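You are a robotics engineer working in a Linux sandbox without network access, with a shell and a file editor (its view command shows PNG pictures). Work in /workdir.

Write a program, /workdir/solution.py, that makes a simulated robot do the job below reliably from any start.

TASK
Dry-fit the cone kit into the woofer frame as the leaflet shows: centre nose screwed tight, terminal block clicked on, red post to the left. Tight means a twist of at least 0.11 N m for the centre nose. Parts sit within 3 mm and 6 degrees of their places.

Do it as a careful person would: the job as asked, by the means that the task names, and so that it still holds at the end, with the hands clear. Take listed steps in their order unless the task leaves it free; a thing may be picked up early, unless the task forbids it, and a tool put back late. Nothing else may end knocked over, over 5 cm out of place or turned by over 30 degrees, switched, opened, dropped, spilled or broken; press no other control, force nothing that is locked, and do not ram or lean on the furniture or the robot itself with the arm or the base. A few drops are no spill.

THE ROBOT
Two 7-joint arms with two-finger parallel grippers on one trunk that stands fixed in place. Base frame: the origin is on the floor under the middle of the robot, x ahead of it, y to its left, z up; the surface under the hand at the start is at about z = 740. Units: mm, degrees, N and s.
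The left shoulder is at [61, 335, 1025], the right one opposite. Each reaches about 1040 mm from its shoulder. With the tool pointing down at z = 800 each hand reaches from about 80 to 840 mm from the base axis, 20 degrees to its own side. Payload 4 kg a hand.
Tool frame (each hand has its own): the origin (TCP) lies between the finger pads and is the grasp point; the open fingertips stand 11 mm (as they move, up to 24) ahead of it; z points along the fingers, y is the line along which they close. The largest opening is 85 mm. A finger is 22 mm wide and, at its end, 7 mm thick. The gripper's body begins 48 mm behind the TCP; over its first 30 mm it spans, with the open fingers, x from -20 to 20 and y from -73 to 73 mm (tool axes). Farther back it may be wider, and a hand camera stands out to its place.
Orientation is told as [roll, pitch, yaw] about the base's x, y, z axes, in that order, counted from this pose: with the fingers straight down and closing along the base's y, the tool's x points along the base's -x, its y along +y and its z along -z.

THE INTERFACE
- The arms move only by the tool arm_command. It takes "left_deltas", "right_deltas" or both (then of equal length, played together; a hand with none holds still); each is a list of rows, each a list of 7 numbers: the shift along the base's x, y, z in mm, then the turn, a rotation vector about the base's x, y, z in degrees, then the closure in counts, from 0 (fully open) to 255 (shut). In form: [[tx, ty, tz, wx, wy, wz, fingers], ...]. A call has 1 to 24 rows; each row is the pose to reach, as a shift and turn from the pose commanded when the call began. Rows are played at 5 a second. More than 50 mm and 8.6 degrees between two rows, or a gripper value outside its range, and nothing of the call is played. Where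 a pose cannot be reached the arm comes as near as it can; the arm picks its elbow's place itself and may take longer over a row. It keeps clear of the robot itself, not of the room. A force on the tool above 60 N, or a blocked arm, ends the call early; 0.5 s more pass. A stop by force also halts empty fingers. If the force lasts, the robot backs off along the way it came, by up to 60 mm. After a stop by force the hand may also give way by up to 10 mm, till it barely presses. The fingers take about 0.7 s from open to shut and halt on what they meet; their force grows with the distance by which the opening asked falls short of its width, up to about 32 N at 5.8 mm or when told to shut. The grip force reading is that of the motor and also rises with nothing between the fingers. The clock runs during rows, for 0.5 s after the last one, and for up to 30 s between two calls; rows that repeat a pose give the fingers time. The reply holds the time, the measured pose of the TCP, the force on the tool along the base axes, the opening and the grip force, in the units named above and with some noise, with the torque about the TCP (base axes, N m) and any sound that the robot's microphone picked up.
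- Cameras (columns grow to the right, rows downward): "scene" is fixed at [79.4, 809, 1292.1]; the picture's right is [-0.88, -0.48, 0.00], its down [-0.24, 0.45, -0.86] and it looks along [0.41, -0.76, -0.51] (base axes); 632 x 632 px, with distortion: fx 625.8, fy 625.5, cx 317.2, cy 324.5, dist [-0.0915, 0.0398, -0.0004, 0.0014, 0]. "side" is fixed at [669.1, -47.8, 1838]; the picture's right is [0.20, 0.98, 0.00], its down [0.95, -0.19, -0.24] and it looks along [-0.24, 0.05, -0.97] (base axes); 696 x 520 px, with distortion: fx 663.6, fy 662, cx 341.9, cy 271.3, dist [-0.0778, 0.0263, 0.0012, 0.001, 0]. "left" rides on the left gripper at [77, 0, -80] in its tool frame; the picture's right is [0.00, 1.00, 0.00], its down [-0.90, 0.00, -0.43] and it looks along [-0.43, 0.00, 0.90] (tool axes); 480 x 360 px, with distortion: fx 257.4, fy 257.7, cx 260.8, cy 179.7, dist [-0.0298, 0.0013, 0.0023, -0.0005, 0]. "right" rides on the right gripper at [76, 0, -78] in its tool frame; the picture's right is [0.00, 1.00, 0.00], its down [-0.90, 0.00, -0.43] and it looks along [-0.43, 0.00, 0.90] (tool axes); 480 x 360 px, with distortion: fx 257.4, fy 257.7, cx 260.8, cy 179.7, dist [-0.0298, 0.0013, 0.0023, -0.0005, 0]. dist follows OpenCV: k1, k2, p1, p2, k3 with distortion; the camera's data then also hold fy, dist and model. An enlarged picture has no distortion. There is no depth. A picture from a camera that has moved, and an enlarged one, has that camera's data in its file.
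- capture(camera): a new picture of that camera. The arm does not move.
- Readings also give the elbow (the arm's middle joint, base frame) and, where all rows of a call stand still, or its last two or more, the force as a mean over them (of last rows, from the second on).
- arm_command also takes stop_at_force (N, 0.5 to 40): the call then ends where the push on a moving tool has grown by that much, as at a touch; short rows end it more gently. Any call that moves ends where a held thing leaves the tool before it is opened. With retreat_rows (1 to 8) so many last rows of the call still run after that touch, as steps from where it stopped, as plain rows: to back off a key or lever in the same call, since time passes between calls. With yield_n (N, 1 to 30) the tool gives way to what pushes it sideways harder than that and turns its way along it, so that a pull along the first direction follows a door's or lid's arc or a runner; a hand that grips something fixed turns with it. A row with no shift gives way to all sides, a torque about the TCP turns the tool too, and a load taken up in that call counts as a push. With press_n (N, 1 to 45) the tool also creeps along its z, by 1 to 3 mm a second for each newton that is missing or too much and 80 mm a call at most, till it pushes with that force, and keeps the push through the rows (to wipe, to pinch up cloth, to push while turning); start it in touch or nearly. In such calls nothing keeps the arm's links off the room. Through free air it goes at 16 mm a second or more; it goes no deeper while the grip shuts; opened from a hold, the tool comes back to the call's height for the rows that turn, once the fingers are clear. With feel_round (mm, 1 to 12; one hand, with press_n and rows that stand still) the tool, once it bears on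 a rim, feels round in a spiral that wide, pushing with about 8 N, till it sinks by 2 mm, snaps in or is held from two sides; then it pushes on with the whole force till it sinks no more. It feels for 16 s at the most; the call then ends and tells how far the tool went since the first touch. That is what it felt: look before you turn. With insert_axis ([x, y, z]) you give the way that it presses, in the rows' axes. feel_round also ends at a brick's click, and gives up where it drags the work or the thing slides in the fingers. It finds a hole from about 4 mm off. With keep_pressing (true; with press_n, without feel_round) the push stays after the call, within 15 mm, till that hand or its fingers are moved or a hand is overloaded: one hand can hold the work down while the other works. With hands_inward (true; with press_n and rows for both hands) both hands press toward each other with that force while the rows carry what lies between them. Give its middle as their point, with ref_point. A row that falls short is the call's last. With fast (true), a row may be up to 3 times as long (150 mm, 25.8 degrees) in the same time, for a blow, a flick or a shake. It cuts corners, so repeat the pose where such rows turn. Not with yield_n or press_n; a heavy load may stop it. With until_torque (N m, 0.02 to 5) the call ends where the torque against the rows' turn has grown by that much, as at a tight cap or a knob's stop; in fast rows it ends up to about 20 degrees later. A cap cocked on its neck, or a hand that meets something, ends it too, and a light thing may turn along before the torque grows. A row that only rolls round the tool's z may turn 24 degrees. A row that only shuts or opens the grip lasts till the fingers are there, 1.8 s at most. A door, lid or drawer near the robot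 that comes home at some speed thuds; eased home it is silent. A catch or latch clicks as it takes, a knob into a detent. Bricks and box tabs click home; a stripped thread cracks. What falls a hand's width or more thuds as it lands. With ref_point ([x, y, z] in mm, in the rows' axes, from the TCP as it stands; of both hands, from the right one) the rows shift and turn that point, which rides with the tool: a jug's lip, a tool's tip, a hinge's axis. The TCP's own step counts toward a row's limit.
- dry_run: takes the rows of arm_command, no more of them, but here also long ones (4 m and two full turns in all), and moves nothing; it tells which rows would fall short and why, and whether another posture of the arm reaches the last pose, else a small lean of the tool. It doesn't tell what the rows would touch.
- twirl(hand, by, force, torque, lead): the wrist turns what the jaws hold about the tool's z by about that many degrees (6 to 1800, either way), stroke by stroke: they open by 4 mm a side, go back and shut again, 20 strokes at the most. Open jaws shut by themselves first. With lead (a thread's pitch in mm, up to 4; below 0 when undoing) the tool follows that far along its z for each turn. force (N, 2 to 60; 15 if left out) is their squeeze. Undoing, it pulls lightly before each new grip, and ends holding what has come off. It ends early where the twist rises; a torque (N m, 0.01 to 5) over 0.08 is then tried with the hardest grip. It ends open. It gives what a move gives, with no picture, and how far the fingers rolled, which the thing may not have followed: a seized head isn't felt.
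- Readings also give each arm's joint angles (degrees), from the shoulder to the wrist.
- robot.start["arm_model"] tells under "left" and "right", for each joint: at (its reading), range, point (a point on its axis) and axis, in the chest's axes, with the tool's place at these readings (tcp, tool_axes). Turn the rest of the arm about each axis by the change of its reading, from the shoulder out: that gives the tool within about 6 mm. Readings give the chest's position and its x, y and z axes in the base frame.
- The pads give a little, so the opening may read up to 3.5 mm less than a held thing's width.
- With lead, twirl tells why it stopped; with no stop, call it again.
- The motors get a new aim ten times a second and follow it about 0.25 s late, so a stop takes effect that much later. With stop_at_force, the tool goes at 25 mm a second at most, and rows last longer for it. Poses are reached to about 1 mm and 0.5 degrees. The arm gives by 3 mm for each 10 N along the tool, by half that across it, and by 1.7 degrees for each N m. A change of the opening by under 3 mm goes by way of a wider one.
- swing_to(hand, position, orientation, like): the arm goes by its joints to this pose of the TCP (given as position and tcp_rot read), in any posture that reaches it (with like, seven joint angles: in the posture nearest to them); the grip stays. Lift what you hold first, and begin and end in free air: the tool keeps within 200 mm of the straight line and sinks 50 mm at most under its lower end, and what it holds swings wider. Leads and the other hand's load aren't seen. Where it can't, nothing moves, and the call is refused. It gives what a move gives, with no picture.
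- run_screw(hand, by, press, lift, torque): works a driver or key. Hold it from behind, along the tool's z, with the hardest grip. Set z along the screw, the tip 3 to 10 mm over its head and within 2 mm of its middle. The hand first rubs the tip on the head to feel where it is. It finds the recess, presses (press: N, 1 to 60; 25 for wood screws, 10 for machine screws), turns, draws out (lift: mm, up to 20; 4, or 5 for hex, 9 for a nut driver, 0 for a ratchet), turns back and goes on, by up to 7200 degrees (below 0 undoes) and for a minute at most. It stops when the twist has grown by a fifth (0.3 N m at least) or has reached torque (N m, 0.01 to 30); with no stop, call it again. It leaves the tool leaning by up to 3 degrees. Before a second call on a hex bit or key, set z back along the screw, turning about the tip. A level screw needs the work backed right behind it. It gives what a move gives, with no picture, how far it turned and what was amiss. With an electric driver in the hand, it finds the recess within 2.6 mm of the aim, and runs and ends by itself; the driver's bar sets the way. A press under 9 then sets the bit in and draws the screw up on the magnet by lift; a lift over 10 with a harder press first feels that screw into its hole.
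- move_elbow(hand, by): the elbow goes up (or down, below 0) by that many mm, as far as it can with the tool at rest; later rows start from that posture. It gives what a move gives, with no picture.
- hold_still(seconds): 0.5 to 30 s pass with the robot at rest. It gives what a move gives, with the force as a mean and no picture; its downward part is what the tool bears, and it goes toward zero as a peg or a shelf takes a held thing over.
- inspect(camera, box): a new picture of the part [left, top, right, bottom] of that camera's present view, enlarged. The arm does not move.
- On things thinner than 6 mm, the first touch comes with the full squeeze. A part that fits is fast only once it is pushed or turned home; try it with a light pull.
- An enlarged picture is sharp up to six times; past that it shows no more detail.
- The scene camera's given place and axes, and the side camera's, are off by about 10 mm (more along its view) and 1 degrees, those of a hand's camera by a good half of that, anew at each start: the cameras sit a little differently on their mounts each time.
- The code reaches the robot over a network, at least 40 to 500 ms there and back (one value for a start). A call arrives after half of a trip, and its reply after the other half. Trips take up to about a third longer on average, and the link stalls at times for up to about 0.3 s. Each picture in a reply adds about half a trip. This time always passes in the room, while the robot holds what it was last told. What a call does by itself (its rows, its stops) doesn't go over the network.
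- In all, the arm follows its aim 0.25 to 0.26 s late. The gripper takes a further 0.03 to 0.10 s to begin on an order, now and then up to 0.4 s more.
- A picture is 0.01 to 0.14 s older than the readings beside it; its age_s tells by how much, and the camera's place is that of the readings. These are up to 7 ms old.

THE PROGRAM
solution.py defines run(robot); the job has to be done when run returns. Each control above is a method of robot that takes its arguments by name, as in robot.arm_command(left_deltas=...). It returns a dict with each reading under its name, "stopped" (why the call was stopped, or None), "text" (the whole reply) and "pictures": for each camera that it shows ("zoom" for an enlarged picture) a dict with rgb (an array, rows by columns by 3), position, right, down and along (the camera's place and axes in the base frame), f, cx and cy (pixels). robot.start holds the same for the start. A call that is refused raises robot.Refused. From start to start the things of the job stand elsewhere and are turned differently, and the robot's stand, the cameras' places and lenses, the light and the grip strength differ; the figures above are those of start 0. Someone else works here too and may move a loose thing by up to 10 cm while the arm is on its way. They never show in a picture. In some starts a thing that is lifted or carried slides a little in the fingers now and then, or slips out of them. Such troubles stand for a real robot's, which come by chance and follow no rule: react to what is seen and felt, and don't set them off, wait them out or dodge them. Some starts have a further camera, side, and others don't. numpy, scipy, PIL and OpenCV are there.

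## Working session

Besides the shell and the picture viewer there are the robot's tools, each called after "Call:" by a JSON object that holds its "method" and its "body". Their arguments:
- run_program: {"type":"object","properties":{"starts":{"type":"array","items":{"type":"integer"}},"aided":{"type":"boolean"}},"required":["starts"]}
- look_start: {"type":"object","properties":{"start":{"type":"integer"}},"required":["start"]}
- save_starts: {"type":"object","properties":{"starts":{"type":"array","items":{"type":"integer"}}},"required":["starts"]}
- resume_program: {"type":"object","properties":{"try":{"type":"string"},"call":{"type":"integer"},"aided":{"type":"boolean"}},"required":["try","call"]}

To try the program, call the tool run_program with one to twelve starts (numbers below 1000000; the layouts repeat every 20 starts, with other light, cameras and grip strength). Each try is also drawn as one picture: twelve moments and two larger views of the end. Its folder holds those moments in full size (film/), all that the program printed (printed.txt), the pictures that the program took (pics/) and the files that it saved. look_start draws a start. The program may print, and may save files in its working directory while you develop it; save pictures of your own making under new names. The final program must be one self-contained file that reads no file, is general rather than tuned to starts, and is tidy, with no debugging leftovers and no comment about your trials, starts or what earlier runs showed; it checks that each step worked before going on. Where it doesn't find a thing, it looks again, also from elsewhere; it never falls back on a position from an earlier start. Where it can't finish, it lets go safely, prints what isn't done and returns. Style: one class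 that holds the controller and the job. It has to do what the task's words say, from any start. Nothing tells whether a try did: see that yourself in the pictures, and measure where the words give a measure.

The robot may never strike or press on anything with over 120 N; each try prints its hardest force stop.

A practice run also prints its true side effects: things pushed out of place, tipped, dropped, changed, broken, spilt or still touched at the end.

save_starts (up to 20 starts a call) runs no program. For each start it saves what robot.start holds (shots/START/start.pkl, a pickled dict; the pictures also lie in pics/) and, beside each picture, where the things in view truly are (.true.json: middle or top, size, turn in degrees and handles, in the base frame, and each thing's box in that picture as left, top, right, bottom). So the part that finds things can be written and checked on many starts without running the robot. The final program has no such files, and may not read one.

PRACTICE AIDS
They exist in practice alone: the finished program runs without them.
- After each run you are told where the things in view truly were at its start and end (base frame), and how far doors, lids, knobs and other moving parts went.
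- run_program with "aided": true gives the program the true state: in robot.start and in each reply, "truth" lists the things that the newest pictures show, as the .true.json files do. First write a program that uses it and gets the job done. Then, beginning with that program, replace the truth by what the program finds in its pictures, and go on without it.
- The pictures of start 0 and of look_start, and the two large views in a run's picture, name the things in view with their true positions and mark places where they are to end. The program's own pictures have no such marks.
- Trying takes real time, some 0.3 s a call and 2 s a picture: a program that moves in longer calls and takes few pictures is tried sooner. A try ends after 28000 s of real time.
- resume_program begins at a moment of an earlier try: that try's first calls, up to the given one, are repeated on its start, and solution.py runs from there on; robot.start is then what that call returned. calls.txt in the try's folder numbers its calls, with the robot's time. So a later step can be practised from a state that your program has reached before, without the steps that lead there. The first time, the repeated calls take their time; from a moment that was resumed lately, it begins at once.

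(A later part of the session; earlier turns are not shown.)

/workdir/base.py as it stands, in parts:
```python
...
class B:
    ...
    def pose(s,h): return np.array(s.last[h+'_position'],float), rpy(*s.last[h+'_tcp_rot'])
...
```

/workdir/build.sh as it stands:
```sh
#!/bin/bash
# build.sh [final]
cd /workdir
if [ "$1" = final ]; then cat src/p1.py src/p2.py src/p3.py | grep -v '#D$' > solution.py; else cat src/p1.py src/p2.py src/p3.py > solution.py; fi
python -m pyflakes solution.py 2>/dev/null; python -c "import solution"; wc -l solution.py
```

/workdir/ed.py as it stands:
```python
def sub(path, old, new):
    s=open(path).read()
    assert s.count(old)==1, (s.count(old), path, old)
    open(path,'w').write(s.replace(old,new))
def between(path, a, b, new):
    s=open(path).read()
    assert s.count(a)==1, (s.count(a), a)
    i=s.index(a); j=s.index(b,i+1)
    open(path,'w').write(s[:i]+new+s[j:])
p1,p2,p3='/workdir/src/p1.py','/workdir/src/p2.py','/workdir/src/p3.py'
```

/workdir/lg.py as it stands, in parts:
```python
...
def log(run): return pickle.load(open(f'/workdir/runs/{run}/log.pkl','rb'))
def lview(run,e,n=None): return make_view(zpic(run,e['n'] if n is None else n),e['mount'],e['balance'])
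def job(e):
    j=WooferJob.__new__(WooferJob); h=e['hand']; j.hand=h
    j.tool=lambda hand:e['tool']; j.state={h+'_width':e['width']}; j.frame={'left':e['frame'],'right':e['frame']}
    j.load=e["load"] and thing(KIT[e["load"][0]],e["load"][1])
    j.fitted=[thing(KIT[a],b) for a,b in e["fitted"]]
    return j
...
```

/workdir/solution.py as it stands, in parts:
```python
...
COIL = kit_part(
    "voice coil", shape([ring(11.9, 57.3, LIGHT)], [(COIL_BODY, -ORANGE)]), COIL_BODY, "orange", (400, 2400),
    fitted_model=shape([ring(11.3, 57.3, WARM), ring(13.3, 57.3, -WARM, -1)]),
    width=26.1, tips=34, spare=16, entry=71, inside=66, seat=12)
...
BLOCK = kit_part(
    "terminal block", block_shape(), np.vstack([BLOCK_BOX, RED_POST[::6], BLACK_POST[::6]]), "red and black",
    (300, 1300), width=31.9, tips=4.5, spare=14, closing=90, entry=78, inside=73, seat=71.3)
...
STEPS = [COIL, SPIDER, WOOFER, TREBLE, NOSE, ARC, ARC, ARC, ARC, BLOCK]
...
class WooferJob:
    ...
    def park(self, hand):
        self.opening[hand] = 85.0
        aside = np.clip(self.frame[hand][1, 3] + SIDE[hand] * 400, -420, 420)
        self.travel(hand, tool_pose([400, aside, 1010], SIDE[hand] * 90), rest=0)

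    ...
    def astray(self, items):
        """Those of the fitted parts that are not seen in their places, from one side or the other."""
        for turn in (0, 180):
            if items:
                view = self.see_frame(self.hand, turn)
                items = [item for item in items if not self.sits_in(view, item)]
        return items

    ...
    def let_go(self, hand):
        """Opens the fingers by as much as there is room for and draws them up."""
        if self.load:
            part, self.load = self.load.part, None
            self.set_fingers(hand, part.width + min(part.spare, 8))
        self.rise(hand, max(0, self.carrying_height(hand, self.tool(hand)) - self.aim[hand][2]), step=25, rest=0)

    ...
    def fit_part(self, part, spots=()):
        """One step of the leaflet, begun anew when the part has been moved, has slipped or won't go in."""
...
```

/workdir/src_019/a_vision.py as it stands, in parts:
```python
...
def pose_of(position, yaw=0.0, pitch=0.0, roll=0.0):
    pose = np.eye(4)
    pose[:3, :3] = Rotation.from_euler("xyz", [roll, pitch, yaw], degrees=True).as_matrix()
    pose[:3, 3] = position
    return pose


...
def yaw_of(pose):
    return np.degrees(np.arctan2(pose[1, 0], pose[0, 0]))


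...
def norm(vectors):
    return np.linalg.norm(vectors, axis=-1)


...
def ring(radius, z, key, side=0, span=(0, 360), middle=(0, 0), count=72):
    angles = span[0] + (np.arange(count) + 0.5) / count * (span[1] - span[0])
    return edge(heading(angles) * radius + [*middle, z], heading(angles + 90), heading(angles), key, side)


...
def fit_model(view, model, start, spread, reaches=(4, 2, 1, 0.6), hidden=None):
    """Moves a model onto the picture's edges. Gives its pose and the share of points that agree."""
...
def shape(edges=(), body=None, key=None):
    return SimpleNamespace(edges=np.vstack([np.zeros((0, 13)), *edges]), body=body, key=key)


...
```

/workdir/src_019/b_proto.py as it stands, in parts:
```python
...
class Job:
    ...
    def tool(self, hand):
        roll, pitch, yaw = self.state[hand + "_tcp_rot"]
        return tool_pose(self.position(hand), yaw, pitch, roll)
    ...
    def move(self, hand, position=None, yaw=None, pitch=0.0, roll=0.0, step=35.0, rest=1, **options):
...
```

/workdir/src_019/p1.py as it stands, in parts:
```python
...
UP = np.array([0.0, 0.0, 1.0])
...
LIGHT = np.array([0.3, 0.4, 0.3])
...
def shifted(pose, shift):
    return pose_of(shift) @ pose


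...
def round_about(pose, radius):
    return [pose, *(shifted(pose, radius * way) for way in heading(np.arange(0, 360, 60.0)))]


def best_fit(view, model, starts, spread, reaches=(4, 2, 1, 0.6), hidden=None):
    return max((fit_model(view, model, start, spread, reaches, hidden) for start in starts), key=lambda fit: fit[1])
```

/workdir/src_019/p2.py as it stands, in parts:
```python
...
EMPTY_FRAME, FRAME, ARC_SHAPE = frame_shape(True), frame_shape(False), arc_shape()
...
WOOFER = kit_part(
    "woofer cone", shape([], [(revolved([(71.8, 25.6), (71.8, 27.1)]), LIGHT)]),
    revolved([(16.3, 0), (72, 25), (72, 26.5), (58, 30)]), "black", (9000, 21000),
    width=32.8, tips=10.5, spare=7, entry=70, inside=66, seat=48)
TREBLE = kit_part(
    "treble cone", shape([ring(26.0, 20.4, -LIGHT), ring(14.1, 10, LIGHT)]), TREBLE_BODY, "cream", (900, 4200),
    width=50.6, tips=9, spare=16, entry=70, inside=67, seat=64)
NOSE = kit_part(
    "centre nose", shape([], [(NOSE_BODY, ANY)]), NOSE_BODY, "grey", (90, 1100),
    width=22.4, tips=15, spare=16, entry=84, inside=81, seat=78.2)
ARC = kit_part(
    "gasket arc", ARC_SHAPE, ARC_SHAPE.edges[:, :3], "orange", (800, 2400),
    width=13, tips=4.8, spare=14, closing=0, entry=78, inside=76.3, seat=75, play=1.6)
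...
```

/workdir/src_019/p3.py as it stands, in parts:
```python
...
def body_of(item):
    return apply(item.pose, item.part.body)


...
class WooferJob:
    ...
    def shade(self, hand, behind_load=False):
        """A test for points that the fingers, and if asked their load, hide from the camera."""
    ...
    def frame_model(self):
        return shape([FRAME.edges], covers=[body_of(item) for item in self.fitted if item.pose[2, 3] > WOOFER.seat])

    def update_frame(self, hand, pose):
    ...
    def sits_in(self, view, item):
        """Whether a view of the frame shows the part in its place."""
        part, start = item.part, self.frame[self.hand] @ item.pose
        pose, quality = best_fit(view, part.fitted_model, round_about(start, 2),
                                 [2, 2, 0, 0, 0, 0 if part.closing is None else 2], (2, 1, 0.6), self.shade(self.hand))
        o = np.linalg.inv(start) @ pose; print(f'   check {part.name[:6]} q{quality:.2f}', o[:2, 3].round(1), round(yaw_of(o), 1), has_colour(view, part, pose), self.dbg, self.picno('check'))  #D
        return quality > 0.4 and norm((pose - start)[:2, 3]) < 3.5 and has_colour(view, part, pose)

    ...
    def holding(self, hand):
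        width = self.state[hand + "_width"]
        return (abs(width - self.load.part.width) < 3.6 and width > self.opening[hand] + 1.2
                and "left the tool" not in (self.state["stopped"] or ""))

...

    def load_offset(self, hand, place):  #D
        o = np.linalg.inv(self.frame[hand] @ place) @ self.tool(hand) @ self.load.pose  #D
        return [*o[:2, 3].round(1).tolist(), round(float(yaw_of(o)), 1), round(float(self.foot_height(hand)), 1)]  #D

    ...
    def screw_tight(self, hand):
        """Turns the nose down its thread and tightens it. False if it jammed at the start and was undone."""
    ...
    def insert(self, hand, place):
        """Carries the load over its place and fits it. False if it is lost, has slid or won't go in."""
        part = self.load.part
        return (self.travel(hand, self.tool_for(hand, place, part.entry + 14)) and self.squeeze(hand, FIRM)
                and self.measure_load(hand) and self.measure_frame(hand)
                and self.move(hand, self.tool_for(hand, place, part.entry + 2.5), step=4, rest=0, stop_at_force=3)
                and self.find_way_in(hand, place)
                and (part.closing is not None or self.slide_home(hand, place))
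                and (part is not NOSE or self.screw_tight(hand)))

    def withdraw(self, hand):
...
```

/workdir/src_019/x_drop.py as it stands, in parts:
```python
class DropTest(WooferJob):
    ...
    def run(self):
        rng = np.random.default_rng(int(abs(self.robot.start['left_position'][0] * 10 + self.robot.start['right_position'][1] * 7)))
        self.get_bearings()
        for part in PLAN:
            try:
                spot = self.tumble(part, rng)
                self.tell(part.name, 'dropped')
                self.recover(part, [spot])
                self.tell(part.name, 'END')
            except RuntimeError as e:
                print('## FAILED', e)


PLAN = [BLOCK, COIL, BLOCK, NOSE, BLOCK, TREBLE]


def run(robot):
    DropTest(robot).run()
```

View /workdir/pics/m1.png

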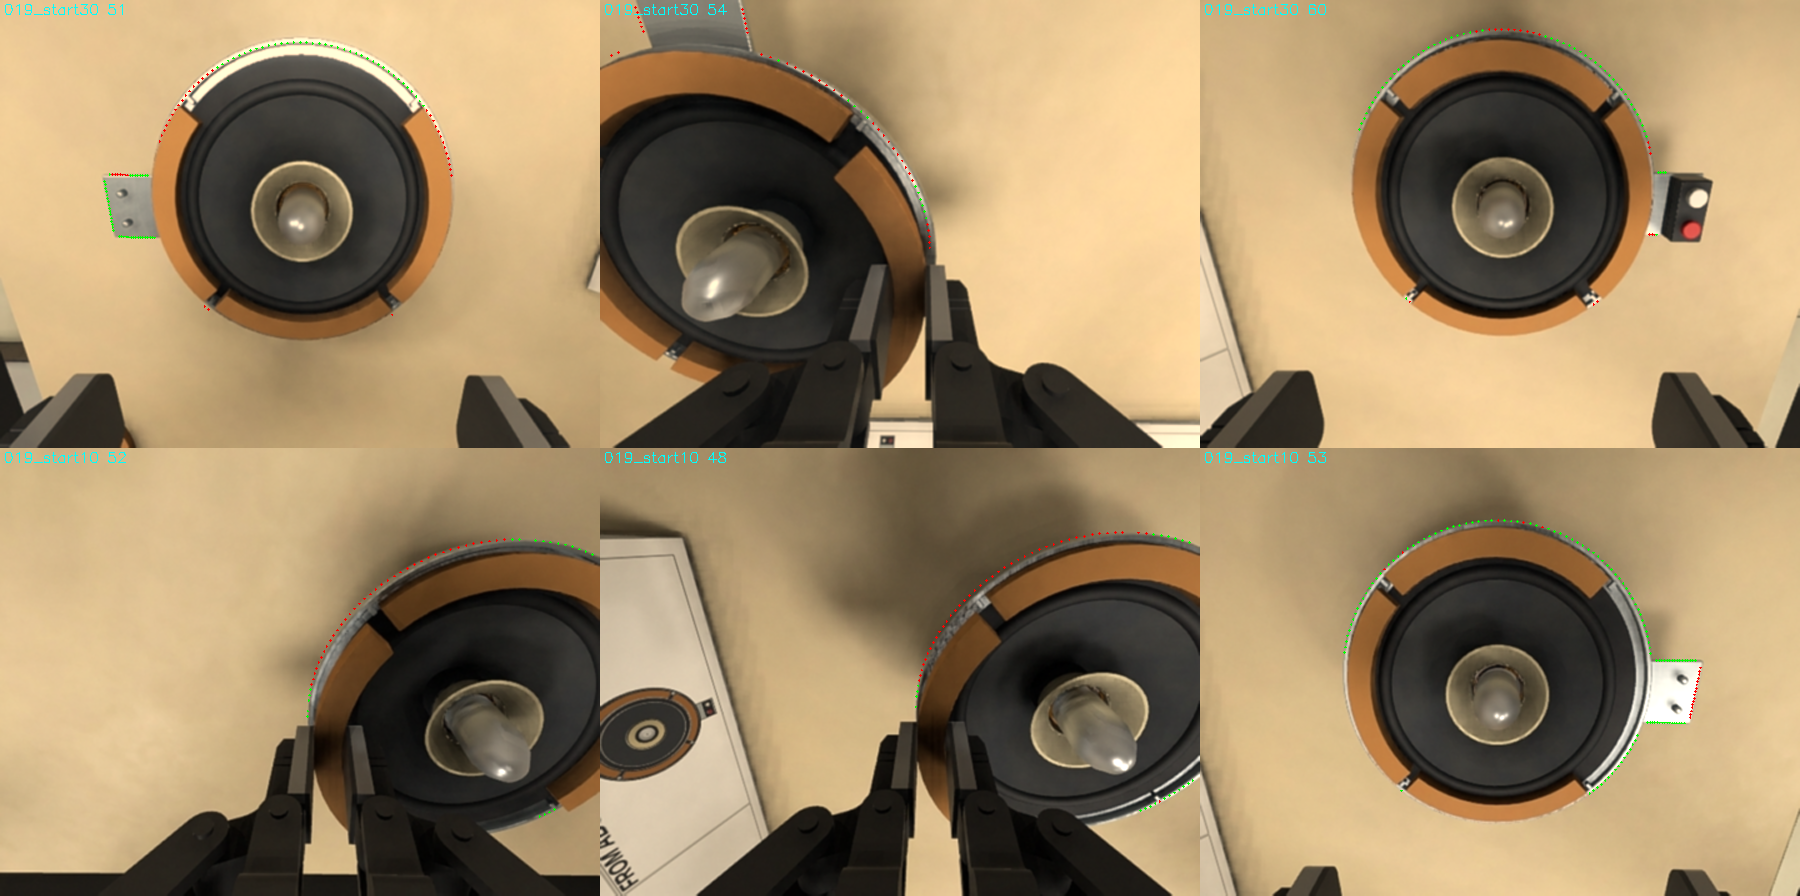

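```bash
cd /workdir && cat > t3.py <<'EOF'
from lg import *
import os
R={}
def model(j,extra):
    m=j.frame_model()
    if extra: m.edges=np.vstack([m.edges]+extra); m.covers=[body_of(i) for i in j.fitted if i.pose[2,3]>TREBLE.seat]
    return m
variants={'A':[], 'B':[ring(26,84.4,-LIGHT,count=48)], 'C':[ring(26,84.4,-LIGHT,count=96)]}
for run in sorted(os.listdir('runs')):
    if run[:3] not in('018','019'): continue
    E=[];seen=set()
    for e in log(run):
        if e['tag'] in('check','frame') and e['n'] not in seen and any(n=='centre nose' for n,_ in e['fitted']): E.append(e); seen.add(e['n'])
    base=pose_of(np.median([e['frame'][:3,3] for e in E],0),np.median([yaw_of(e['frame']) for e in E]))
    line_=run
    for k,x in variants.items():
        out=[]
        for e in E:
            v=lview(run,e); j=job(e); hid=j.shade(e['hand'],behind_load=e['load'] is not None); m=model(j,x)
            if e['tag']=='frame': p,q=best_fit(v,m,round_about(base,2),[1.5,1.5,0,0,0,.3],(2,1,.6),hid)
            else:
                fits=[fit_model(v,m,base@pose_of([0,0,0],t),[4,4,0,0,0,3],hidden=hid) for t in (0,-4,4,-9,9)]
                p,q=max(fits,key=lambda f:f[1]-.02*abs(yaw_of(f[0])-yaw_of(base)))
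            out.append((e['tag']=='frame',*p[:2,3],yaw_of(p),q))
        o=np.array(out); d=o[:,1:4]-np.median(o[:,1:4],0)
        for kind in(0,1):
            s=o[:,0]==kind; R.setdefault((k,kind),[]).append(np.c_[d[s],o[s,4]])
        line_+=f' | {k} max {norm(d[:,:2]).max():.1f} yaw {abs(d[:,2]).max():.1f} qmin {o[:,4].min():.2f}'
    print(line_)
for k,v in R.items():
    v=np.vstack(v); print(k,'rms',np.sqrt((norm(v[:,:2])**2).mean()).round(2),'p95',np.percentile(norm(v[:,:2]),95).round(2),'yaw rms',v[:,2].std().round(2),'q',v[:,3].mean().round(2))
EOF
python t3.py
```

```text
018_start21 | A max 0.6 yaw 0.4 qmin 0.77 | B max 0.5 yaw 0.4 qmin 0.66 | C max 0.4 yaw 0.2 qmin 0.72
018_start26 | A max 1.5 yaw 0.4 qmin 0.60 | B max 1.5 yaw 0.4 qmin 0.44 | C max 0.8 yaw 0.3 qmin 0.55
018_start29 | A max 1.1 yaw 0.3 qmin 0.75 | B max 1.1 yaw 0.3 qmin 0.60 | C max 1.1 yaw 0.4 qmin 0.53
018_start3 | A max 1.3 yaw 0.4 qmin 0.63 | B max 1.2 yaw 0.3 qmin 0.71 | C max 1.2 yaw 0.2 qmin 0.77
018_start30 | A max 2.5 yaw 2.0 qmin 0.59 | B max 1.2 yaw 0.6 qmin 0.56 | C max 1.2 yaw 0.6 qmin 0.65
018_start33 | A max 1.5 yaw 0.3 qmin 0.72 | B max 0.9 yaw 0.5 qmin 0.67 | C max 0.8 yaw 0.4 qmin 0.61
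018_start5 | A max 1.2 yaw 0.8 qmin 0.75 | B max 1.3 yaw 0.8 qmin 0.68 | C max 0.7 yaw 0.4 qmin 0.74
018_start7 | A max 1.2 yaw 0.3 qmin 0.62 | B max 1.5 yaw 0.3 qmin 0.52 | C max 1.6 yaw 0.3 qmin 0.58
019_start10 | A max 1.9 yaw 0.2 qmin 0.58 | B max 1.0 yaw 0.4 qmin 0.59 | C max 0.6 yaw 0.4 qmin 0.64
019_start21 | A max 1.2 yaw 0.4 qmin 0.77 | B max 1.3 yaw 0.3 qmin 0.58 | C max 0.9 yaw 0.3 qmin 0.62
019_start26 | A max 1.8 yaw 0.4 qmin 0.64 | B max 1.0 yaw 0.6 qmin 0.59 | C max 0.8 yaw 0.5 qmin 0.69
019_start30 | A max 2.3 yaw 0.4 qmin 0.53 | B max 2.6 yaw 0.5 qmin 0.47 | C max 0.8 yaw 0.6 qmin 0.56
019_start6 | A max 1.3 yaw 0.2 qmin 0.70 | B max 0.8 yaw 0.2 qmin 0.70 | C max 0.7 yaw 0.2 qmin 0.68
019_start9 | A max 0.9 yaw 0.3 qmin 0.67 | B max 0.9 yaw 0.3 qmin 0.50 | C max 1.0 yaw 0.4 qmin 0.61
('A', 0) rms 0.38 p95 0.51 yaw rms 0.24 q 0.86
('A', 1) rms 0.92 p95 1.77 yaw rms 0.21 q 0.83
('B', 0) rms 0.34 p95 0.55 yaw rms 0.13 q 0.82
('B', 1) rms 0.76 p95 1.31 yaw rms 0.23 q 0.78
('C', 0) rms 0.34 p95 0.63 yaw rms 0.12 q 0.83
('C', 1) rms 0.58 p95 0.95 yaw rms 0.22 q 0.8
```

```bash
cd /workdir && cat > e1.py <<'EOF'
from ed import *
sub(p3,'''        return shape([FRAME.edges], covers=[body_of(item) for item in self.fitted if item.pose[2, 3] > WOOFER.seat])
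''','''        """The frame as it looks now. The treble cone, once held by the nose, makes up for the rim that arcs hide."""
        clamped = [ring(TREBLE.radius, TREBLE.seat + TREBLE.height, -LIGHT, count=96)
                   for item in self.fitted if item.part is NOSE]
        covers = [body_of(item) for item in self.fitted if item.pose[2, 3] > TREBLE.seat]
        return shape([FRAME.edges, *clamped], covers=covers)
''')
sub(p3,'''    def load_offset(self, hand, place):  #D
''','''    def slide_to_lip(self, hand, place):
        """Eases an arc outward until it touches the lip of the rim. True if it is still held."""
        self.move(hand, shifted(self.tool(hand), 0.8 * UP), rest=0)
        self.move(hand, shifted(self.tool(hand), 3 * (self.frame[hand] @ place)[:3, 0]), step=0.3, stop_at_force=1.5)
        print('   lip', self.load_offset(hand, place), self.state[hand + '_contact_force'], bool(self.state['stopped']))  #D
        return self.holding(hand)

    def load_offset(self, hand, place):  #D
''')
sub(p3,'''                and (part is not NOSE or self.screw_tight(hand)))
''','''                and (part is not ARC or self.slide_to_lip(hand, place))
                and (part is not NOSE or self.screw_tight(hand)))
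''')
sub(p3,'norm((pose - start)[:2, 3]) < 3.5 and has_colour','norm((pose - start)[:2, 3]) < 3.2 and has_colour')
EOF
python e1.py && ./build.sh && grep -n "twirl\|inspect" runs/019_start10/calls.txt | sed -n 38,52p; grep -n "tighten" -A3 runs/019_start10/printed.txt | cut -c1-150
```

```text
1424 solution.py
177:177 293.0 s inspect
180:180 298.6 s inspect
188:188 309.6 s inspect
189:189 309.9 s inspect
200:200 370.7 s twirl
202:202 429.1 s twirl
204:204 486.8 s twirl
206:206 501.0 s twirl
215:215 520.3 s inspect
219:219 531.3 s inspect
228:228 544.5 s inspect
229:229 545.1 s inspect
237:237 557.6 s inspect
241:241 568.4 s inspect
250:250 582.4 s inspect
53:   tighten -8.9 [-0.01, 0.06, 0.15] 22.5 71.1  
54-   check centre q0.81 [-0.2  0.5] -0.0 True frame q0.84 [ 0.2 -0.4] -0.3 #41
55-   => (True, True) 520.2 [('centre', 480, -40, 833, -41, 0)] [-413.  143.]
56-gasket arc right t 531.1 at [ 423. -466.  785. -221.    0.    0.] grip [  0.   0.  29. -90.   0.   0.] room 124 look q0.97 [-0.   0.4] #42
```

```bash
cd /workdir && python - <<'EOF'
from ed import *
x='/workdir/src/x_drop.py'
sub(x,'''                print('## FAILED', e)
''','''                print('## FAILED', e)
        try:
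            for part in STEPS:
                self.fit_part(part)
            item = [i for i in self.fitted if i.part is ARC][int(rng.integers(4))]
            self.fitted = [o for o in self.fitted if o is not item]
            print('## PERCHED TEST')
            self.fit_part(ARC, [self.frame[self.hand][:3, 3]])
            print('## astray', len(self.astray([item for item in self.fitted if item.part in (ARC, BLOCK)])))
        except RuntimeError as e:
            print('## FAILED', e)
        self.let_go(self.hand)
        self.park(self.hand)
''')
sub(x,'PLAN = [BLOCK, COIL, BLOCK, NOSE, BLOCK, TREBLE]','PLAN = [BLOCK, COIL, BLOCK, NOSE, ARC]')
EOF
./build.sh && cat src/x_drop.py >> solution.py && python -c "import solution"
```

```text
1424 solution.py
```

Call:
{"method": "run_program", "body": {"starts": [0,3,7,12], "aided": true}}

```text
start 0: the program ran to its end; ended at 1681 s after 814 calls; force stops 0; side effects: none; picture: runs/020_start0/film.png
truly, at the start (base frame, mm): voice coil middle [595.0, -3.0, 769.0], turned 69.0 degrees; spider ring middle [417.0, 442.0, 746.0], turned -2.0 degrees; woofer cone middle [387.0, 259.0, 755.0], turned -1.0 degrees; treble cone middle [548.0, -85.0, 750.0], turned 114.0 degrees; gasket arc middle [414.0, -143.0, 745.0], turned -142.0 degrees; gasket arc middle [470.0, -402.0, 745.0], turned 118.0 degrees; gasket arc middle [543.0, -230.0, 745.0], turned 81.0 degrees; gasket arc middle [359.0, -275.0, 745.0], turned 64.0 degrees; centre nose middle [660.0, -270.0, 760.0], turned 178.0 degrees; terminal block middle [642.0, -324.0, 750.0], turned -57.0 degrees; woofer frame middle [466.0, 60.0, 782.0], turned -90.0 degrees; leaflet middle [799.0, 97.0, 873.0], turned -95.0 degrees
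truly, at the end (base frame, mm): voice coil middle [480.0, 60.0, 781.0], turned 105.0 degrees; spider ring middle [480.0, 59.0, 782.0], turned -3.0 degrees; woofer cone middle [480.0, 60.0, 803.0], turned -1.0 degrees; treble cone middle [480.0, 61.0, 814.0], turned 115.0 degrees; gasket arc middle [479.0, -2.0, 820.0], turned 179.0 degrees; gasket arc middle [543.0, 59.0, 820.0], turned -91.0 degrees; gasket arc middle [479.0, 123.0, 820.0], turned 1.0 degrees; gasket arc middle [418.0, 60.0, 820.0], turned 90.0 degrees; centre nose middle [480.0, 60.0, 833.0], turned 165.0 degrees; terminal block middle [384.0, 61.0, 823.0], turned -87.0 degrees; bezel ring middle [360.0, 620.0, 755.0], turned -90.0 degrees; round grille middle [460.0, 620.0, 744.0], turned -90.0 degrees; torn driver middle [560.0, 620.0, 754.0], turned -90.0 degrees; woofer frame middle [467.0, 60.0, 782.0], turned -90.0 degrees
earch gasket arc [409.  58. 817.] [] #128
   search gasket arc [412.  58. 900.] [] #129
   perched q0.94 [-71.2  -0.2  75.3] 5.0 #130
gasket arc left t 1600.2 at [412.  62. 861.  90.   0.   5.] grip [  0.   0.  29. -90.   0.   0.] room 0 look q0.87 [0.6 0.1] #131
   blocked [410.4  62.2 850.7  89.8   0.6   1. ] [410.2  62.  844.3] stopped in row 3 (left hand): the force on the tool changed by as much as was asked; the commanded pose now lies on the row's line, as far along as the tool got
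   => MISSED 1603.8 [('gasket', 479, -2, 820, 179, 0), ('gasket', 543, 59, 820, -91, 0), ('gasket', 479, 123, 820, 0, 0), ('gasket', 418, 60, 820, 90, 0)] [-489.  170.]
   search gasket arc [409.  62. 815.] [] #132
   search gasket arc [410.  62. 899.] [] #133
   perched q0.92 [-71.3  -0.2  74.5] 3.8 #134
gasket arc left t 1617.7 at [417.  89. 860.  65.   0.   4.] grip [  -6.  -28.   29. -114.    0.    0.] room 1 look q0.99 [ 1.8 -0.4] #135
   squeeze 3.0 12.6 15.3   set down [363. 254. 740.] 180.0 [array([  -6.,  -29.,   29., -114.,    0.,    0.])] 1622.7
   down 1635.2 [-0.7 -0.   0.4  0.1 -0.1  0.2] [0.1, 33.1, -11.1, 131.0, 20.4, 17.7, 84.9] 12.6 stopped in row 9 (left hand): the force on the tool changed 
   => MOVED 1638.4 [('gasket', 479, -2, 820, 179, 0), ('gasket', 543, 59, 820, -91, 0), ('gasket', 479, 123, 820, 1, 0), ('gasket', 371, 253, 745, 92, 0)] [-489.  170.]
   search gasket arc [370. 282. 897.] [(array([363., 254.]), -178, 0, 1.0)] #136
gasket arc left t 1649.0 at [363. 254. 786.  92.   0.   0.] grip [  0.   0.  29. -90.   0.   0.] room 67 look q0.94 [0.2 0.6] #137
   squeeze 3.0 13.2 16.6   squeeze 7.5 13.2 31.7   hand 13.2 q1.00 [0.2 0.2] -1.5 ['true [ 2.  0. -0.] tilt 0'] #138
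   frame q0.76 [0.5 0.3] -0.0 yaw 90 #139
   probe [0. 0.] [-0.8, -0.2, -0.0, 75.6] 13.2 
   lip [1.2, 0.2, 0.1, 77.1] [1.4, -0.4, 0.4] True
   check gasket q0.84 [ 0.5 -0.2] -1.1 True frame q0.61 [-0.7 -0. ] 0.5 #140
   => (True, True) 1673.0 [('gasket', 479, -2, 820, 179, 0), ('gasket', 543, 59, 820, -91, 0), ('gasket', 479, 123, 820, 1, 0), ('gasket', 418, 60, 820, 90, 0)] [-489.  170.]
   check gasket q0.98 [ 0.2 -0.1] 0.1 True frame q0.61 [ 0.3 -0.2] 0.4 #141
   check gasket q0.88 [ 1.5 -1.1] -1.3 True frame q0.61 [ 0.3 -0.2] 0.4 #141
   check gasket q0.77 [ 1.8 -2.1] -1.1 True frame q0.61 [ 0.3 -0.2] 0.4 #141
   check termin q0.65 [-0.2  0.8] 2.7 True frame q0.61 [ 0.3 -0.2] 0.4 #141
   check gasket q0.81 [ 0.5 -0.1] -1.1 True frame q0.61 [ 0.3 -0.2] 0.4 #141
## astray 0

start 3: the program ran to its end; ended at 740 s after 354 calls; force stops 0; side effects: none; picture: runs/020_start3/film.png
truly, at the start (base frame, mm): voice coil middle [343.0, 94.0, 769.0], turned -148.0 degrees; spider ring middle [571.0, 370.0, 746.0], turned -31.0 degrees; woofer cone middle [487.0, 207.0, 755.0], turned -17.0 degrees; treble cone middle [528.0, -120.0, 750.0], turned -11.0 degrees; gasket arc middle [414.0, -196.0, 745.0], turned 140.0 degrees; gasket arc middle [378.0, -293.0, 745.0], turned 178.0 degrees; gasket arc middle [667.0, -111.0, 745.0], turned -122.0 degrees; gasket arc middle [622.0, -339.0, 745.0], turned -56.0 degrees; centre nose middle [595.0, -238.0, 760.0], turned -89.0 degrees; terminal block middle [780.0, -258.0, 750.0], turned -82.0 degrees; woofer frame middle [516.0, 10.0, 782.0], turned -90.0 degrees; leaflet middle [848.0, 35.0, 873.0], turned -86.0 degrees
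truly, at the end (base frame, mm): voice coil middle [502.0, 122.0, 753.0], turned 89.0 degrees; spider ring middle [571.0, 370.0, 746.0], turned -31.0 degrees; woofer cone middle [487.0, 207.0, 755.0], turned -17.0 degrees; treble cone middle [528.0, -120.0, 750.0], turned -11.0 degrees; gasket arc middle [414.0, -196.0, 745.0], turned 140.0 degrees; gasket arc middle [589.0, -177.0, 745.0], turned 162.0 degrees; gasket arc middle [667.0, -111.0, 745.0], turned -122.0 degrees; gasket arc middle [622.0, -339.0, 745.0], turned -56.0 degrees; centre nose middle [451.0, 113.0, 752.0], turned -14.0 degrees; terminal block middle [356.0, -65.0, 750.0], turned 60.0 degrees; bezel ring middle [410.0, 570.0, 755.0], turned -90.0 degrees; round grille middle [510.0, 570.0, 744.0], turned -90.0 degrees; torn driver middle [610.0, 570.0, 754.0], turned -90.0 degrees
  55.,   -0.])] 543.6
   down 555.4 [ 0.6 -0.3 -0.1 -0.2  0.   0.1] [57.1, 38.9, 21.2, 116.7, 152.1, -29.2, -46.1] 32.0 stopped in row 8 (right hand): the force on the tool changed
   OFF right 559.5 [   3.1   -2.3   -0.7 -360.1   11.     0.1] [94.1, 49.1, 46.6, 121.3, 154.2, -21.9, -65.4]
   squeeze 3.0 31.7 8.9   OFF right 566.0 [  0.5  -0.7  -1.2 359.8   0.   -0.2] [21.1, 62.0, 12.4, 85.3, 137.2, -86.5, -16.3]
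   down 568.8 [ 0.7 -1.2  0.1 -0.2  0.  -0.2] [20.9, 64.4, 12.2, 84.5, 136.7, -85.2, -15.3] 31.7 stopped in row 11 (right hand): the force on the tool change
## turned 571.9 [('termin', 356, -65, 750, 60, 0)]
   search terminal block [366. -72. 867.] [(array([357., -65.]), 150, 0, 0.94)] #54
## END 575.6 [('termin', 356, -65, 750, 60, 0)]
centre nose right t 586.3 at [ 596. -237.  817.  -15.    0.   -0.] grip [  0.   0.  39. -15.   0.   0.] room 36 look q0.79 [ 0.4 -0.2] #55
   squeeze 3.0 22.8 8.2## dropped 606.1 [('centre', 451, 113, 752, -14, 90)]
   search centre nose [352.  86. 740.] [(array([453., 118.]), -104, 1, 0.82)] #56
centre nose left t 622.5 at [449. 119. 800.  76.   0. -10.] grip [  -0.   -4.   28. -180.    0.  -10.] room 11 look q0.76 [-1.6  0.8] #57
   blocked [447.8 119.1 783.8  76.4   0.1 -10. ] [447.3 119.9 768.1] stopped in row 4 (left hand): the force on the tool changed by as much as was asked; the commanded pose now lies on the row's line, as far along as the tool got
## turned 626.8 [('centre', 451, 113, 752, -14, 90)]
   search centre nose [453. 118. 740.] [(array([450., 124.]), 0, 0, 0.51)] #58
## END 630.2 [('centre', 451, 113, 752, -14, 90)]
gasket arc right t 642.3 at [ 378. -302.  786. -182.    0.    0.] grip [  0.   0.  29. -90.   0.   0.] room 62 look q0.94 [0.  0.4] #59
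   squeeze 3.0 13.2 11.2   ELBOW right 650.6 [ 192.  -130.6 1368.2] 59 [174.9, -260.1, 1423.3] [-0.8 -1.  -0.   0.  -0.1 -0.2] None
## dropped 663.5 [('gasket', 414, -196, 745, 140, 0), ('gasket', 589, -177, 745, 162, 180), ('gasket', 667, -111, 745, -122, 0), ('gasket', 622, -339, 745, -56, 0)]
   search gasket arc [ 523. -211.  740.] [(array([ 630., -334.]), 35, 0, 1.0), (array([ 409., -203.]), -130, 0, 1.0), (array([ 675., -116.]), -33, 0, 1.0), (array([ 593., -169.]), 72, 0, 1.0)] #60
## END 671.5 [('gasket', 414, -196, 745, 140, 0), ('gasket', 589, -177, 745, 162, 180), ('gasket', 667, -111, 745, -122, 0), ('gasket', 622, -339, 745, -56, 0)]
   search all voice coil [] #68
   search all voice coil [] #76
## FAILED the voice coil was not found

start 7: the program ran to its end; ended at 1223 s after 535 calls; force stops 0; side effects: none; picture: runs/020_start7/film.png
truly, at the start (base frame, mm): voice coil middle [536.0, 89.0, 769.0], turned 59.0 degrees; spider ring middle [399.0, 273.0, 746.0], turned -167.0 degrees; woofer cone middle [561.0, 291.0, 755.0], turned 56.0 degrees; treble cone middle [457.0, -219.0, 750.0], turned -96.0 degrees; gasket arc middle [317.0, -14.0, 745.0], turned -62.0 degrees; gasket arc middle [389.0, -449.0, 745.0], turned -96.0 degrees; gasket arc middle [661.0, -311.0, 745.0], turned -38.0 degrees; gasket arc middle [312.0, -137.0, 745.0], turned -119.0 degrees; centre nose middle [636.0, -179.0, 760.0], turned -34.0 degrees; terminal block middle [443.0, -367.0, 750.0], turned -144.0 degrees; woofer frame middle [467.0, -40.0, 782.0], turned -90.0 degrees; leaflet middle [789.0, 46.0, 873.0], turned -93.0 degrees; torn driver middle [560.0, 520.0, 754.0], turned -90.0 degrees
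truly, at the end (base frame, mm): voice coil middle [383.0, -13.0, 753.0], turned -4.0 degrees; spider ring middle [399.0, 273.0, 746.0], turned -167.0 degrees; woofer cone middle [561.0, 291.0, 755.0], turned 56.0 degrees; treble cone middle [457.0, -219.0, 750.0], turned -96.0 degrees; gasket arc middle [316.0, -14.0, 745.0], turned -61.0 degrees; gasket arc middle [389.0, -399.0, 745.0], turned -84.0 degrees; gasket arc middle [661.0, -311.0, 745.0], turned -38.0 degrees; gasket arc middle [312.0, -137.0, 745.0], turned -119.0 degrees; centre nose middle [311.0, 28.0, 751.0], turned 48.0 degrees; terminal block middle [330.0, -270.0, 750.0], turned 0.0 degrees; bezel ring middle [360.0, 520.0, 755.0], turned -90.0 degrees; round grille middle [460.0, 520.0, 744.0], turned -90.0 degrees; torn driver middle [560.0, 520.0, 754.0], turned -90.0 degrees; driver middle [440.0, 620.0, 754.0], turned -90.0 degrees
 the force on the tool changed by as much as was asked; the commanded pose now lies on the row's line, as far along as the tool got
   => MISSED 1098.2 [('voice ', 383, -13, 753, -4, 90)] [-578.  176.]
   OFF right 1105.8 [  22.2 -261.3   -4.2  184.9    2.8    0.4] [-148.9, -9.2, -151.2, 109.1, 175.8, -60.2, 174.7]
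   search voice coil [383. -13. 740.] [] #84
   search voice coil [383. -21. 871.] [(array([384., -13.]), 87, 1, 0.51)] #85
   no way [383.6 -12.9 840.5 -93.3   0.    0.2] stopped in row 5 (right hand): the force on the tool changed by as much as was asked; the commanded pose now lies on the row's line, as far along as the tool got
   => MISSED 1124.1 [('voice ', 383, -13, 753, -4, 90)] [-578.  176.]
   search voice coil [384. -13. 740.] [(array([384., -13.]), 87, 1, 0.44)] #86
   OFF right 1141.1 [  -0.1   -2.3   38.7 -282.9    0.    -0.1] [-98.9, -89.5, -64.1, 100.8, 95.7, -115.3, -175.2]
voice coil right t 1141.1 at [ 384.  -14.  842. -556.    0.   -0.] grip [ 0.  0. 27.  0.  0.  0.] room 0 look q0.24 [0.1 0.4] #87
   => MISSED 1143.2 [('voice ', 383, -13, 753, -4, 90)] [-578.  176.]
   OFF right 1159.0 [ -0.7  -1.1 -31.3 221.8   0.    0. ] [-131.3, -24.2, -169.3, 92.3, 175.2, -63.9, 175.5]
   search voice coil [384. -13. 740.] [] #88
   search voice coil [384. -15. 868.] [(array([384., -13.]), 87, 1, 0.5)] #89
   no way [383.   -5.4 843.  -93.4 -19.7   0. ] stopped in row 5 (right hand): the force on the tool changed by as much as was asked; the commanded pose now lies on the row's line, as far along as the tool got
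   => MISSED 1179.1 [('voice ', 383, -13, 753, -4, 90)] [-578.  176.]
   search voice coil [384. -13. 740.] [(array([384., -14.]), -95, 1, 0.43)] #90
   no way [383.5 -22.7 838.5 -94.9  20.    0.1] stopped in row 6 (right hand): the force on the tool changed by as much as was asked; the commanded pose now lies on the row's line, as far along as the tool got
   => MISSED 1193.5 [('voice ', 383, -13, 753, -4, 90)] [-578.  176.]
   ELBOW right 1197.2 [ 110.6   21.3 1249.4] 158 [177.4, -185.2, 1398.4] [-1.1 -0.3 -0.4 -0.  -0.  -0. ] None
   search voice coil [384. -14. 740.] [(array([383., -13.]), 86, 1, 0.46)] #91
   no way [382.6  -5.  843.   85.8  20.2   0. ] stopped in row 5 (left hand): the force on the tool changed by as much as was asked; the commanded pose now lies on the row's line, as far along as the tool got
   => MISSED 1216.4 [('voice ', 383, -13, 753, -4, 90)] [-578.  176.]
## FAILED the voice coil could not be fitted

start 12: the program ran to its end; ended at 2091 s after 922 calls; force stops 0; side effects: none; picture: runs/020_start12/film.png
truly, at the start (base frame, mm): voice coil middle [577.0, 84.0, 769.0], turned 122.0 degrees; spider ring middle [287.0, 215.0, 746.0], turned -3.0 degrees; woofer cone middle [550.0, 320.0, 755.0], turned 27.0 degrees; treble cone middle [482.0, -185.0, 750.0], turned -121.0 degrees; gasket arc middle [562.0, -163.0, 745.0], turned 78.0 degrees; gasket arc middle [534.0, -356.0, 745.0], turned 95.0 degrees; gasket arc middle [385.0, -270.0, 745.0], turned -154.0 degrees; gasket arc middle [277.0, -295.0, 745.0], turned -104.0 degrees; centre nose middle [512.0, -262.0, 760.0], turned -141.0 degrees; terminal block middle [645.0, -294.0, 750.0], turned -162.0 degrees; woofer frame middle [417.0, -40.0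, 782.0], turned -90.0 degrees; leaflet middle [734.0, -23.0, 873.0], turned -90.0 degrees
truly, at the end (base frame, mm): voice coil middle [430.0, -40.0, 781.0], turned 125.0 degrees; spider ring middle [431.0, -40.0, 782.0], turned -3.0 degrees; woofer cone middle [430.0, -39.0, 803.0], turned 23.0 degrees; treble cone middle [430.0, -39.0, 814.0], turned -123.0 degrees; gasket arc middle [367.0, -39.0, 820.0], turned 89.0 degrees; gasket arc middle [492.0, -41.0, 820.0], turned -91.0 degrees; gasket arc middle [431.0, -102.0, 820.0], turned 180.0 degrees; gasket arc middle [432.0, 23.0, 820.0], turned -1.0 degrees; centre nose middle [430.0, -40.0, 833.0], turned -167.0 degrees; terminal block middle [205.0, 14.0, 54.0], turned 31.0 degrees; round grille middle [410.0, 520.0, 744.0], turned -90.0 degrees; bezel ring middle [310.0, 520.0, 755.0], turned -90.0 degrees; torn driver middle [510.0, 520.0, 754.0], turned -90.0 degrees
 -53. 740.] [] #180
   search terminal block [300. -53. 900.] [] #181
   perched q0.33 [-98.7   1.3  72.5] 9.6 #182
   search terminal block [307. -53. 740.] [] #183
   search terminal block [300. -53. 900.] [] #184
   ELBOW left 1740.7 [  33.6  100.7 1376.6] 40 [69.5, 141.7, 1402.6] [-0.2 -0.1  0.3  0.   0.1  0.1] None
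   search all terminal block [(array([313., -45.]), 4, 0.47)] #192
   no way [312.4 -45.2 840.3  87.8  -0.2   0. ] stopped in row 10 (left hand): the force on the tool changed by as much as was asked; the commanded pose now lies on the row's line, as far along as the tool got
   => MISSED 1804.6 [('termin', 205, 14, 54, 31, 90)] [-586.  153.]
   search terminal block [313. -45. 740.] [] #193
   search terminal block [313. -45. 898.] [] #194
   perched q0.37 [-99.2  -2.4  67. ] 17.7 #195
   search terminal block [313. -45. 740.] [] #196
   search terminal block [313. -45. 898.] [] #197
   search all terminal block [(array([308., -50.]), 5, 0.39)] #205
terminal block left t 1898.3 at [308. -50. 796.  -0.  -0.  -0.] grip [   0.    0.   26. -180.    0.    0.] room 0 look q0.00 [0. 0.] #206
   => MISSED 1900.5 [('termin', 205, 14, 54, 31, 90)] [-586.  153.]
   search terminal block [308. -50. 740.] [] #207
   search terminal block [308. -50. 897.] [] #208
   perched q0.36 [-98.3   3.7  76.7] 17.5 #209
   search terminal block [308. -50. 740.] [] #210
   search terminal block [308. -50. 897.] [] #211
   ELBOW left 1930.1 [  24.6   82.2 1361.6] 55 [97.5, 160.3, 1407.9] [-0.3  0.1 -0.1 -0.   0.   0. ] None
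   search all terminal block [(array([307., -38.]), 5, 0.38)] #219
terminal block right t 1989.4 at [ 299.  -38.  794. -179.   20.   -0.] grip [  -8.    0.   25. -180.   20.    0.] room 21 look q0.31 [-7.4 -0.1] #220
   => MISSED 1991.8 [('termin', 205, 14, 54, 31, 90)] [-586.  155.]
   search terminal block [307. -38. 740.] [] #221
   search terminal block [298. -39. 899.] [] #222
   perched q0.27 [-97.   -0.4  72.1] 16.1 #223
   ELBOW right 2011.3 [  74.5 -109.2 1382.7] 41 [114.7, -184.2, 1415.1] [ 0.  -0.3 -0.1 -0.2  0.1 -0. ] None
   search terminal block [307. -38. 740.] [] #224
   search terminal block [298. -39. 899.] [] #225
   search all terminal block [(array([308., -49.]), 5, 0.42)] #233
terminal block right t 2083.7 at [ 308.  -49.  796. -180.   -0.    0.] grip [ 0.  0. 26.  0.  0.  0.] room 0 look q0.24 [2.1 5.5] #234
   => MISSED 2086.0 [('termin', 205, 14, 54, 31, 90)] [-586.  155.]
## FAILED the terminal block could not be fitted
```

```bash
cd /workdir && ./build.sh && for s in 0 3 7 12; do echo "== $s"; grep -oE "## .*" runs/020_start$s/printed.txt | grep -v gasket | cut -c1-90 | tr '\n' ' ' | sed "s/\[('//g; s/)\]//g; s/## /\n/g" | paste -sd'|' | cut -c1-1300; done; grep -h "   lip" runs/020_*/printed.txt
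```

```text
1424 solution.py
== 0
|dropped 119.5 termin', 386, -37, 748, -61, 90 |turned 175.9 termin', 364, -75, 750, 30, 180 |turned 223.6 termin', 361, -69, 748, 60, 90 |turned 269.9 termin', 363, -70, 750, 60, 0 |END 273.4 termin', 363, -70, 750, 60, 0 |dropped 306.2 voice ', 500, -183, 753, 118, 90 |turned 351.8 voice ', 466, -219, 769, 103, 180 |END 360.4 voice ', 466, -219, 769, 103, 180 |dropped 388.2 termin', 435, -106, 748, 78, 90 |turned 475.1 termin', 435, -106, 748, 78, 90 |turned 502.1 termin', 435, -106, 748, 78, 90 |turned 530.3 termin', 435, -106, 748, 78, 90 |turned 556.4 termin', 435, -106, 748, 78, 90 |turned 611.3 termin', 357, -69, 750, 60, 180 |END 611.3 termin', 357, -69, 750, 60, 180 |dropped 640.6 centre', 361, -56, 752, -132, 90 |turned 682.7 centre', 365, -72, 760, 164, 0 |END 685.7 centre', 365, -72, 760, 164, 0 |PERCHED TEST |astray 0 
== 3
|dropped 129.1 termin', 371, 1, 748, 82, 90 |turned 188.2 termin', 356, -65, 750, 60, 0 |END 192.0 termin', 356, -65, 750, 60, 0 |dropped 223.8 voice ', 500, 121, 753, 90, 90 |FAILED the voice coil was not found |dropped 378.2 termin', 408, -41, 748, -82, 90 |turned 426.7 termin', 350, -55, 748, 30, 90 |turned 477.7 termin', 352, -63, 750, 60, 180 |turned 524.9 termin', 358, -65, 748, 60, 90 |turned 571.9 termin', 356, -65, 750, 60, 0 |END 575.6 termin', 356, -65, 750, 60, 0 |dropped 606.1 centre', 451, 113, 752, -14, 90 |turned 626.8 centre', 451, 113, 752, -14, 90 |END 630.2 centre', 451, 113, 752, -14, 90 |FAILED the voice coil was not found 
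== 7
|dropped 127.5 termin', 349, -312, 748, -150, 90 |turned 177.5 termin', 377, -332, 748, 176, 90 |turned 227.9 termin', 330, -243, 748, -179, 90 |turned 245.4 termin', 291, -310, 748, 160, 90 |turned 296.5 termin', 326, -255, 748, -155, 90 |turned 346.8 termin', 329, -257, 748, -176, 90 |END 346.8 termin', 329, -257, 748, -176, 90 |dropped 375.4 voice ', 383, -13, 753, -4, 90 |turned 396.3 voice ', 383, -13, 753, -4, 90 |turned 415.3 voice ', 383, -13, 753, -4, 90 |turned 437.0 voice ', 383, -13, 753, -4, 90 |turned 456.0 voice ', 383, -13, 753, -4, 90 |turned 473.6 voice ', 383, -13, 753, -4, 90 |END 473.6 voice ', 383, -13, 753, -4, 90 |dropped 562.3 termin', 269, -220, 748, -30, 90 |turned 587.8 termin', 271, -217, 748, -28, 90 |turned 641.0 termin', 328, -272, 750, 0, 180 |turned 703.0 termin', 353, -299, 748, 0, 90 |turned 757.7 termin', 330, -270, 750, 0, 0 |END 762.4 termin', 330, -270, 750, 0, 0 |dropped 804.7 centre', 311, 28, 751, 48, 90 |turned 857.9 centre', 311, 28, 751, 48, 90 |END 872.2 centre', 311, 28, 751, 48, 90 |FAILED the voice coil could not be fitted 
== 12
|dropped 121.9 termin', 312, 7, 748, -150, 90 |turned 166.8 termin', 272, -124, 748, -154, 90 |turned 213.6 termin', 273, -127, 750, -146, 180 |turned 260.2 termin', 283, -143, 750, -142, 0 |END 264.4 termin', 283, -143, 750, -142, 0 |dropped 296.0 voice ', 532, 102, 753, 72, 90 |turned 329.8 voice ', 488, 122, 753, -13, 90 |turned 340.7 voice ', 488, 122, 753, -13, 90 |turned 394.9 voice ', 492, 142, 769, 120, 0 |END 398.2 voice ', 492, 142, 769, 120, 0 |dropped 425.6 termin', 205, 14, 54, 31, 90 |FAILED the terminal block was not found |dropped 579.6 centre', 266, 13, 752, -180, 90 |turned 630.4 centre', 300, -156, 760, -159, 0 |END 633.9 centre', 300, -156, 760, -159, 0 |FAILED the terminal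 block could not be fitted 
   lip [0.3, 1.0, 0.2, 75.1] [1.4, 0.0, -0.1] True
   lip [1.0, 0.7, -0.0, 75.7] [1.3, 0.3, 0.5] True
   lip [1.5, -0.7, -0.3, 76.3] [0.1, -1.0, 0.1] False
   lip [2.5, -1.6, -0.3, 75.8] [0.3, 0.5, -0.2] False
   lip [2.2, -0.1, -0.1, 75.3] [-0.2, -0.8, -0.6] True
   lip [1.2, 0.2, 0.1, 77.1] [1.4, -0.4, 0.4] True
   lip [1.3, -0.5, 0.0, 76.1] [1.2, 0.5, 0.7] True
   lip [1.2, 1.0, 0.1, 75.9] [-0.5, 0.7, -0.4] True
   lip [2.1, -0.2, 0.3, 76.1] [-0.8, 0.0, 0.8] True
   lip [0.4, -1.1, -0.2, 76.8] [-0.4, -0.8, -0.7] True
```

```bash
cd /workdir && grep -n "terminal block" runs/020_start12/printed.txt | sed -n 1,3p | cut -c1-50; awk '/^terminal block/{c++} c>=1' runs/020_start12/printed.txt | awk '/gasket arc .* t 1[0-9][0-9][0-9]/{f=1} f' | awk '/^terminal block/{g=1} g' | head -24 | cut -c1-230
```

```text
5:terminal block right t 101.6 at [ 645. -293.  79
7:   search terminal block [275.  68. 740.] [(arra
9:terminal block right t 140.1 at [312.   7. 791. 
terminal block right t 1252.6 at [ 300.  -53.  794. -180.   20.   -0.] grip [  -8.    0.   25. -180.   20.    0.] room 21 look q0.11 [-3.1  6.3] #111
   => MISSED 1254.9 [('termin', 205, 14, 54, 31, 90)] [-586.  148.]
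   search terminal block [308. -53. 740.] [] #112
   search terminal block [300. -53. 899.] [] #113
   perched q0.27 [-91.6  -0.2  73.2] 5.6 #114
   search terminal block [308. -53. 740.] [] #115
   search terminal block [300. -53. 899.] [] #116
   search all terminal block [(array([307., -52.]), 5, 0.38)] #124
terminal block right t 1344.0 at [299. -52. 794.  -0. -20.  -0.] grip [   8.   -0.   25. -180.  -20.    0.] room 21 look q0.19 [7.8 0.8] #125
   => MISSED 1346.5 [('termin', 205, 14, 54, 31, 90)] [-586.  148.]
   search terminal block [307. -52. 740.] [] #126
   search terminal block [300. -51. 900.] [] #127
   perched q0.41 [-99.6   0.1  66.4] 7.8 #128
   search terminal block [307. -52. 740.] [] #129
   search terminal block [300. -51. 900.] [] #130
   search all terminal block [(array([313., -46.]), 4, 0.44)] #138
   no way [312.2 -45.3 840.1  88.2   0.1   0.1] stopped in row 10 (left hand): the force on the tool changed by as much as was asked; the commanded pose now lies on the row's line, as far along as the tool got
   => MISSED 1439.8 [('termin', 205, 14, 54, 31, 90)] [-586.  148.]
   search terminal block [313. -46. 740.] [] #139
   search terminal block [313. -46. 899.] [] #140
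   perched q0.43 [-100.1   -3.2   60.4] 12.9 #141
   search terminal block [313. -46. 740.] [] #142
   search terminal block [313. -46. 899.] [] #143
   search all terminal block [(array([308., -52.]), 5, 0.46)] #151
```

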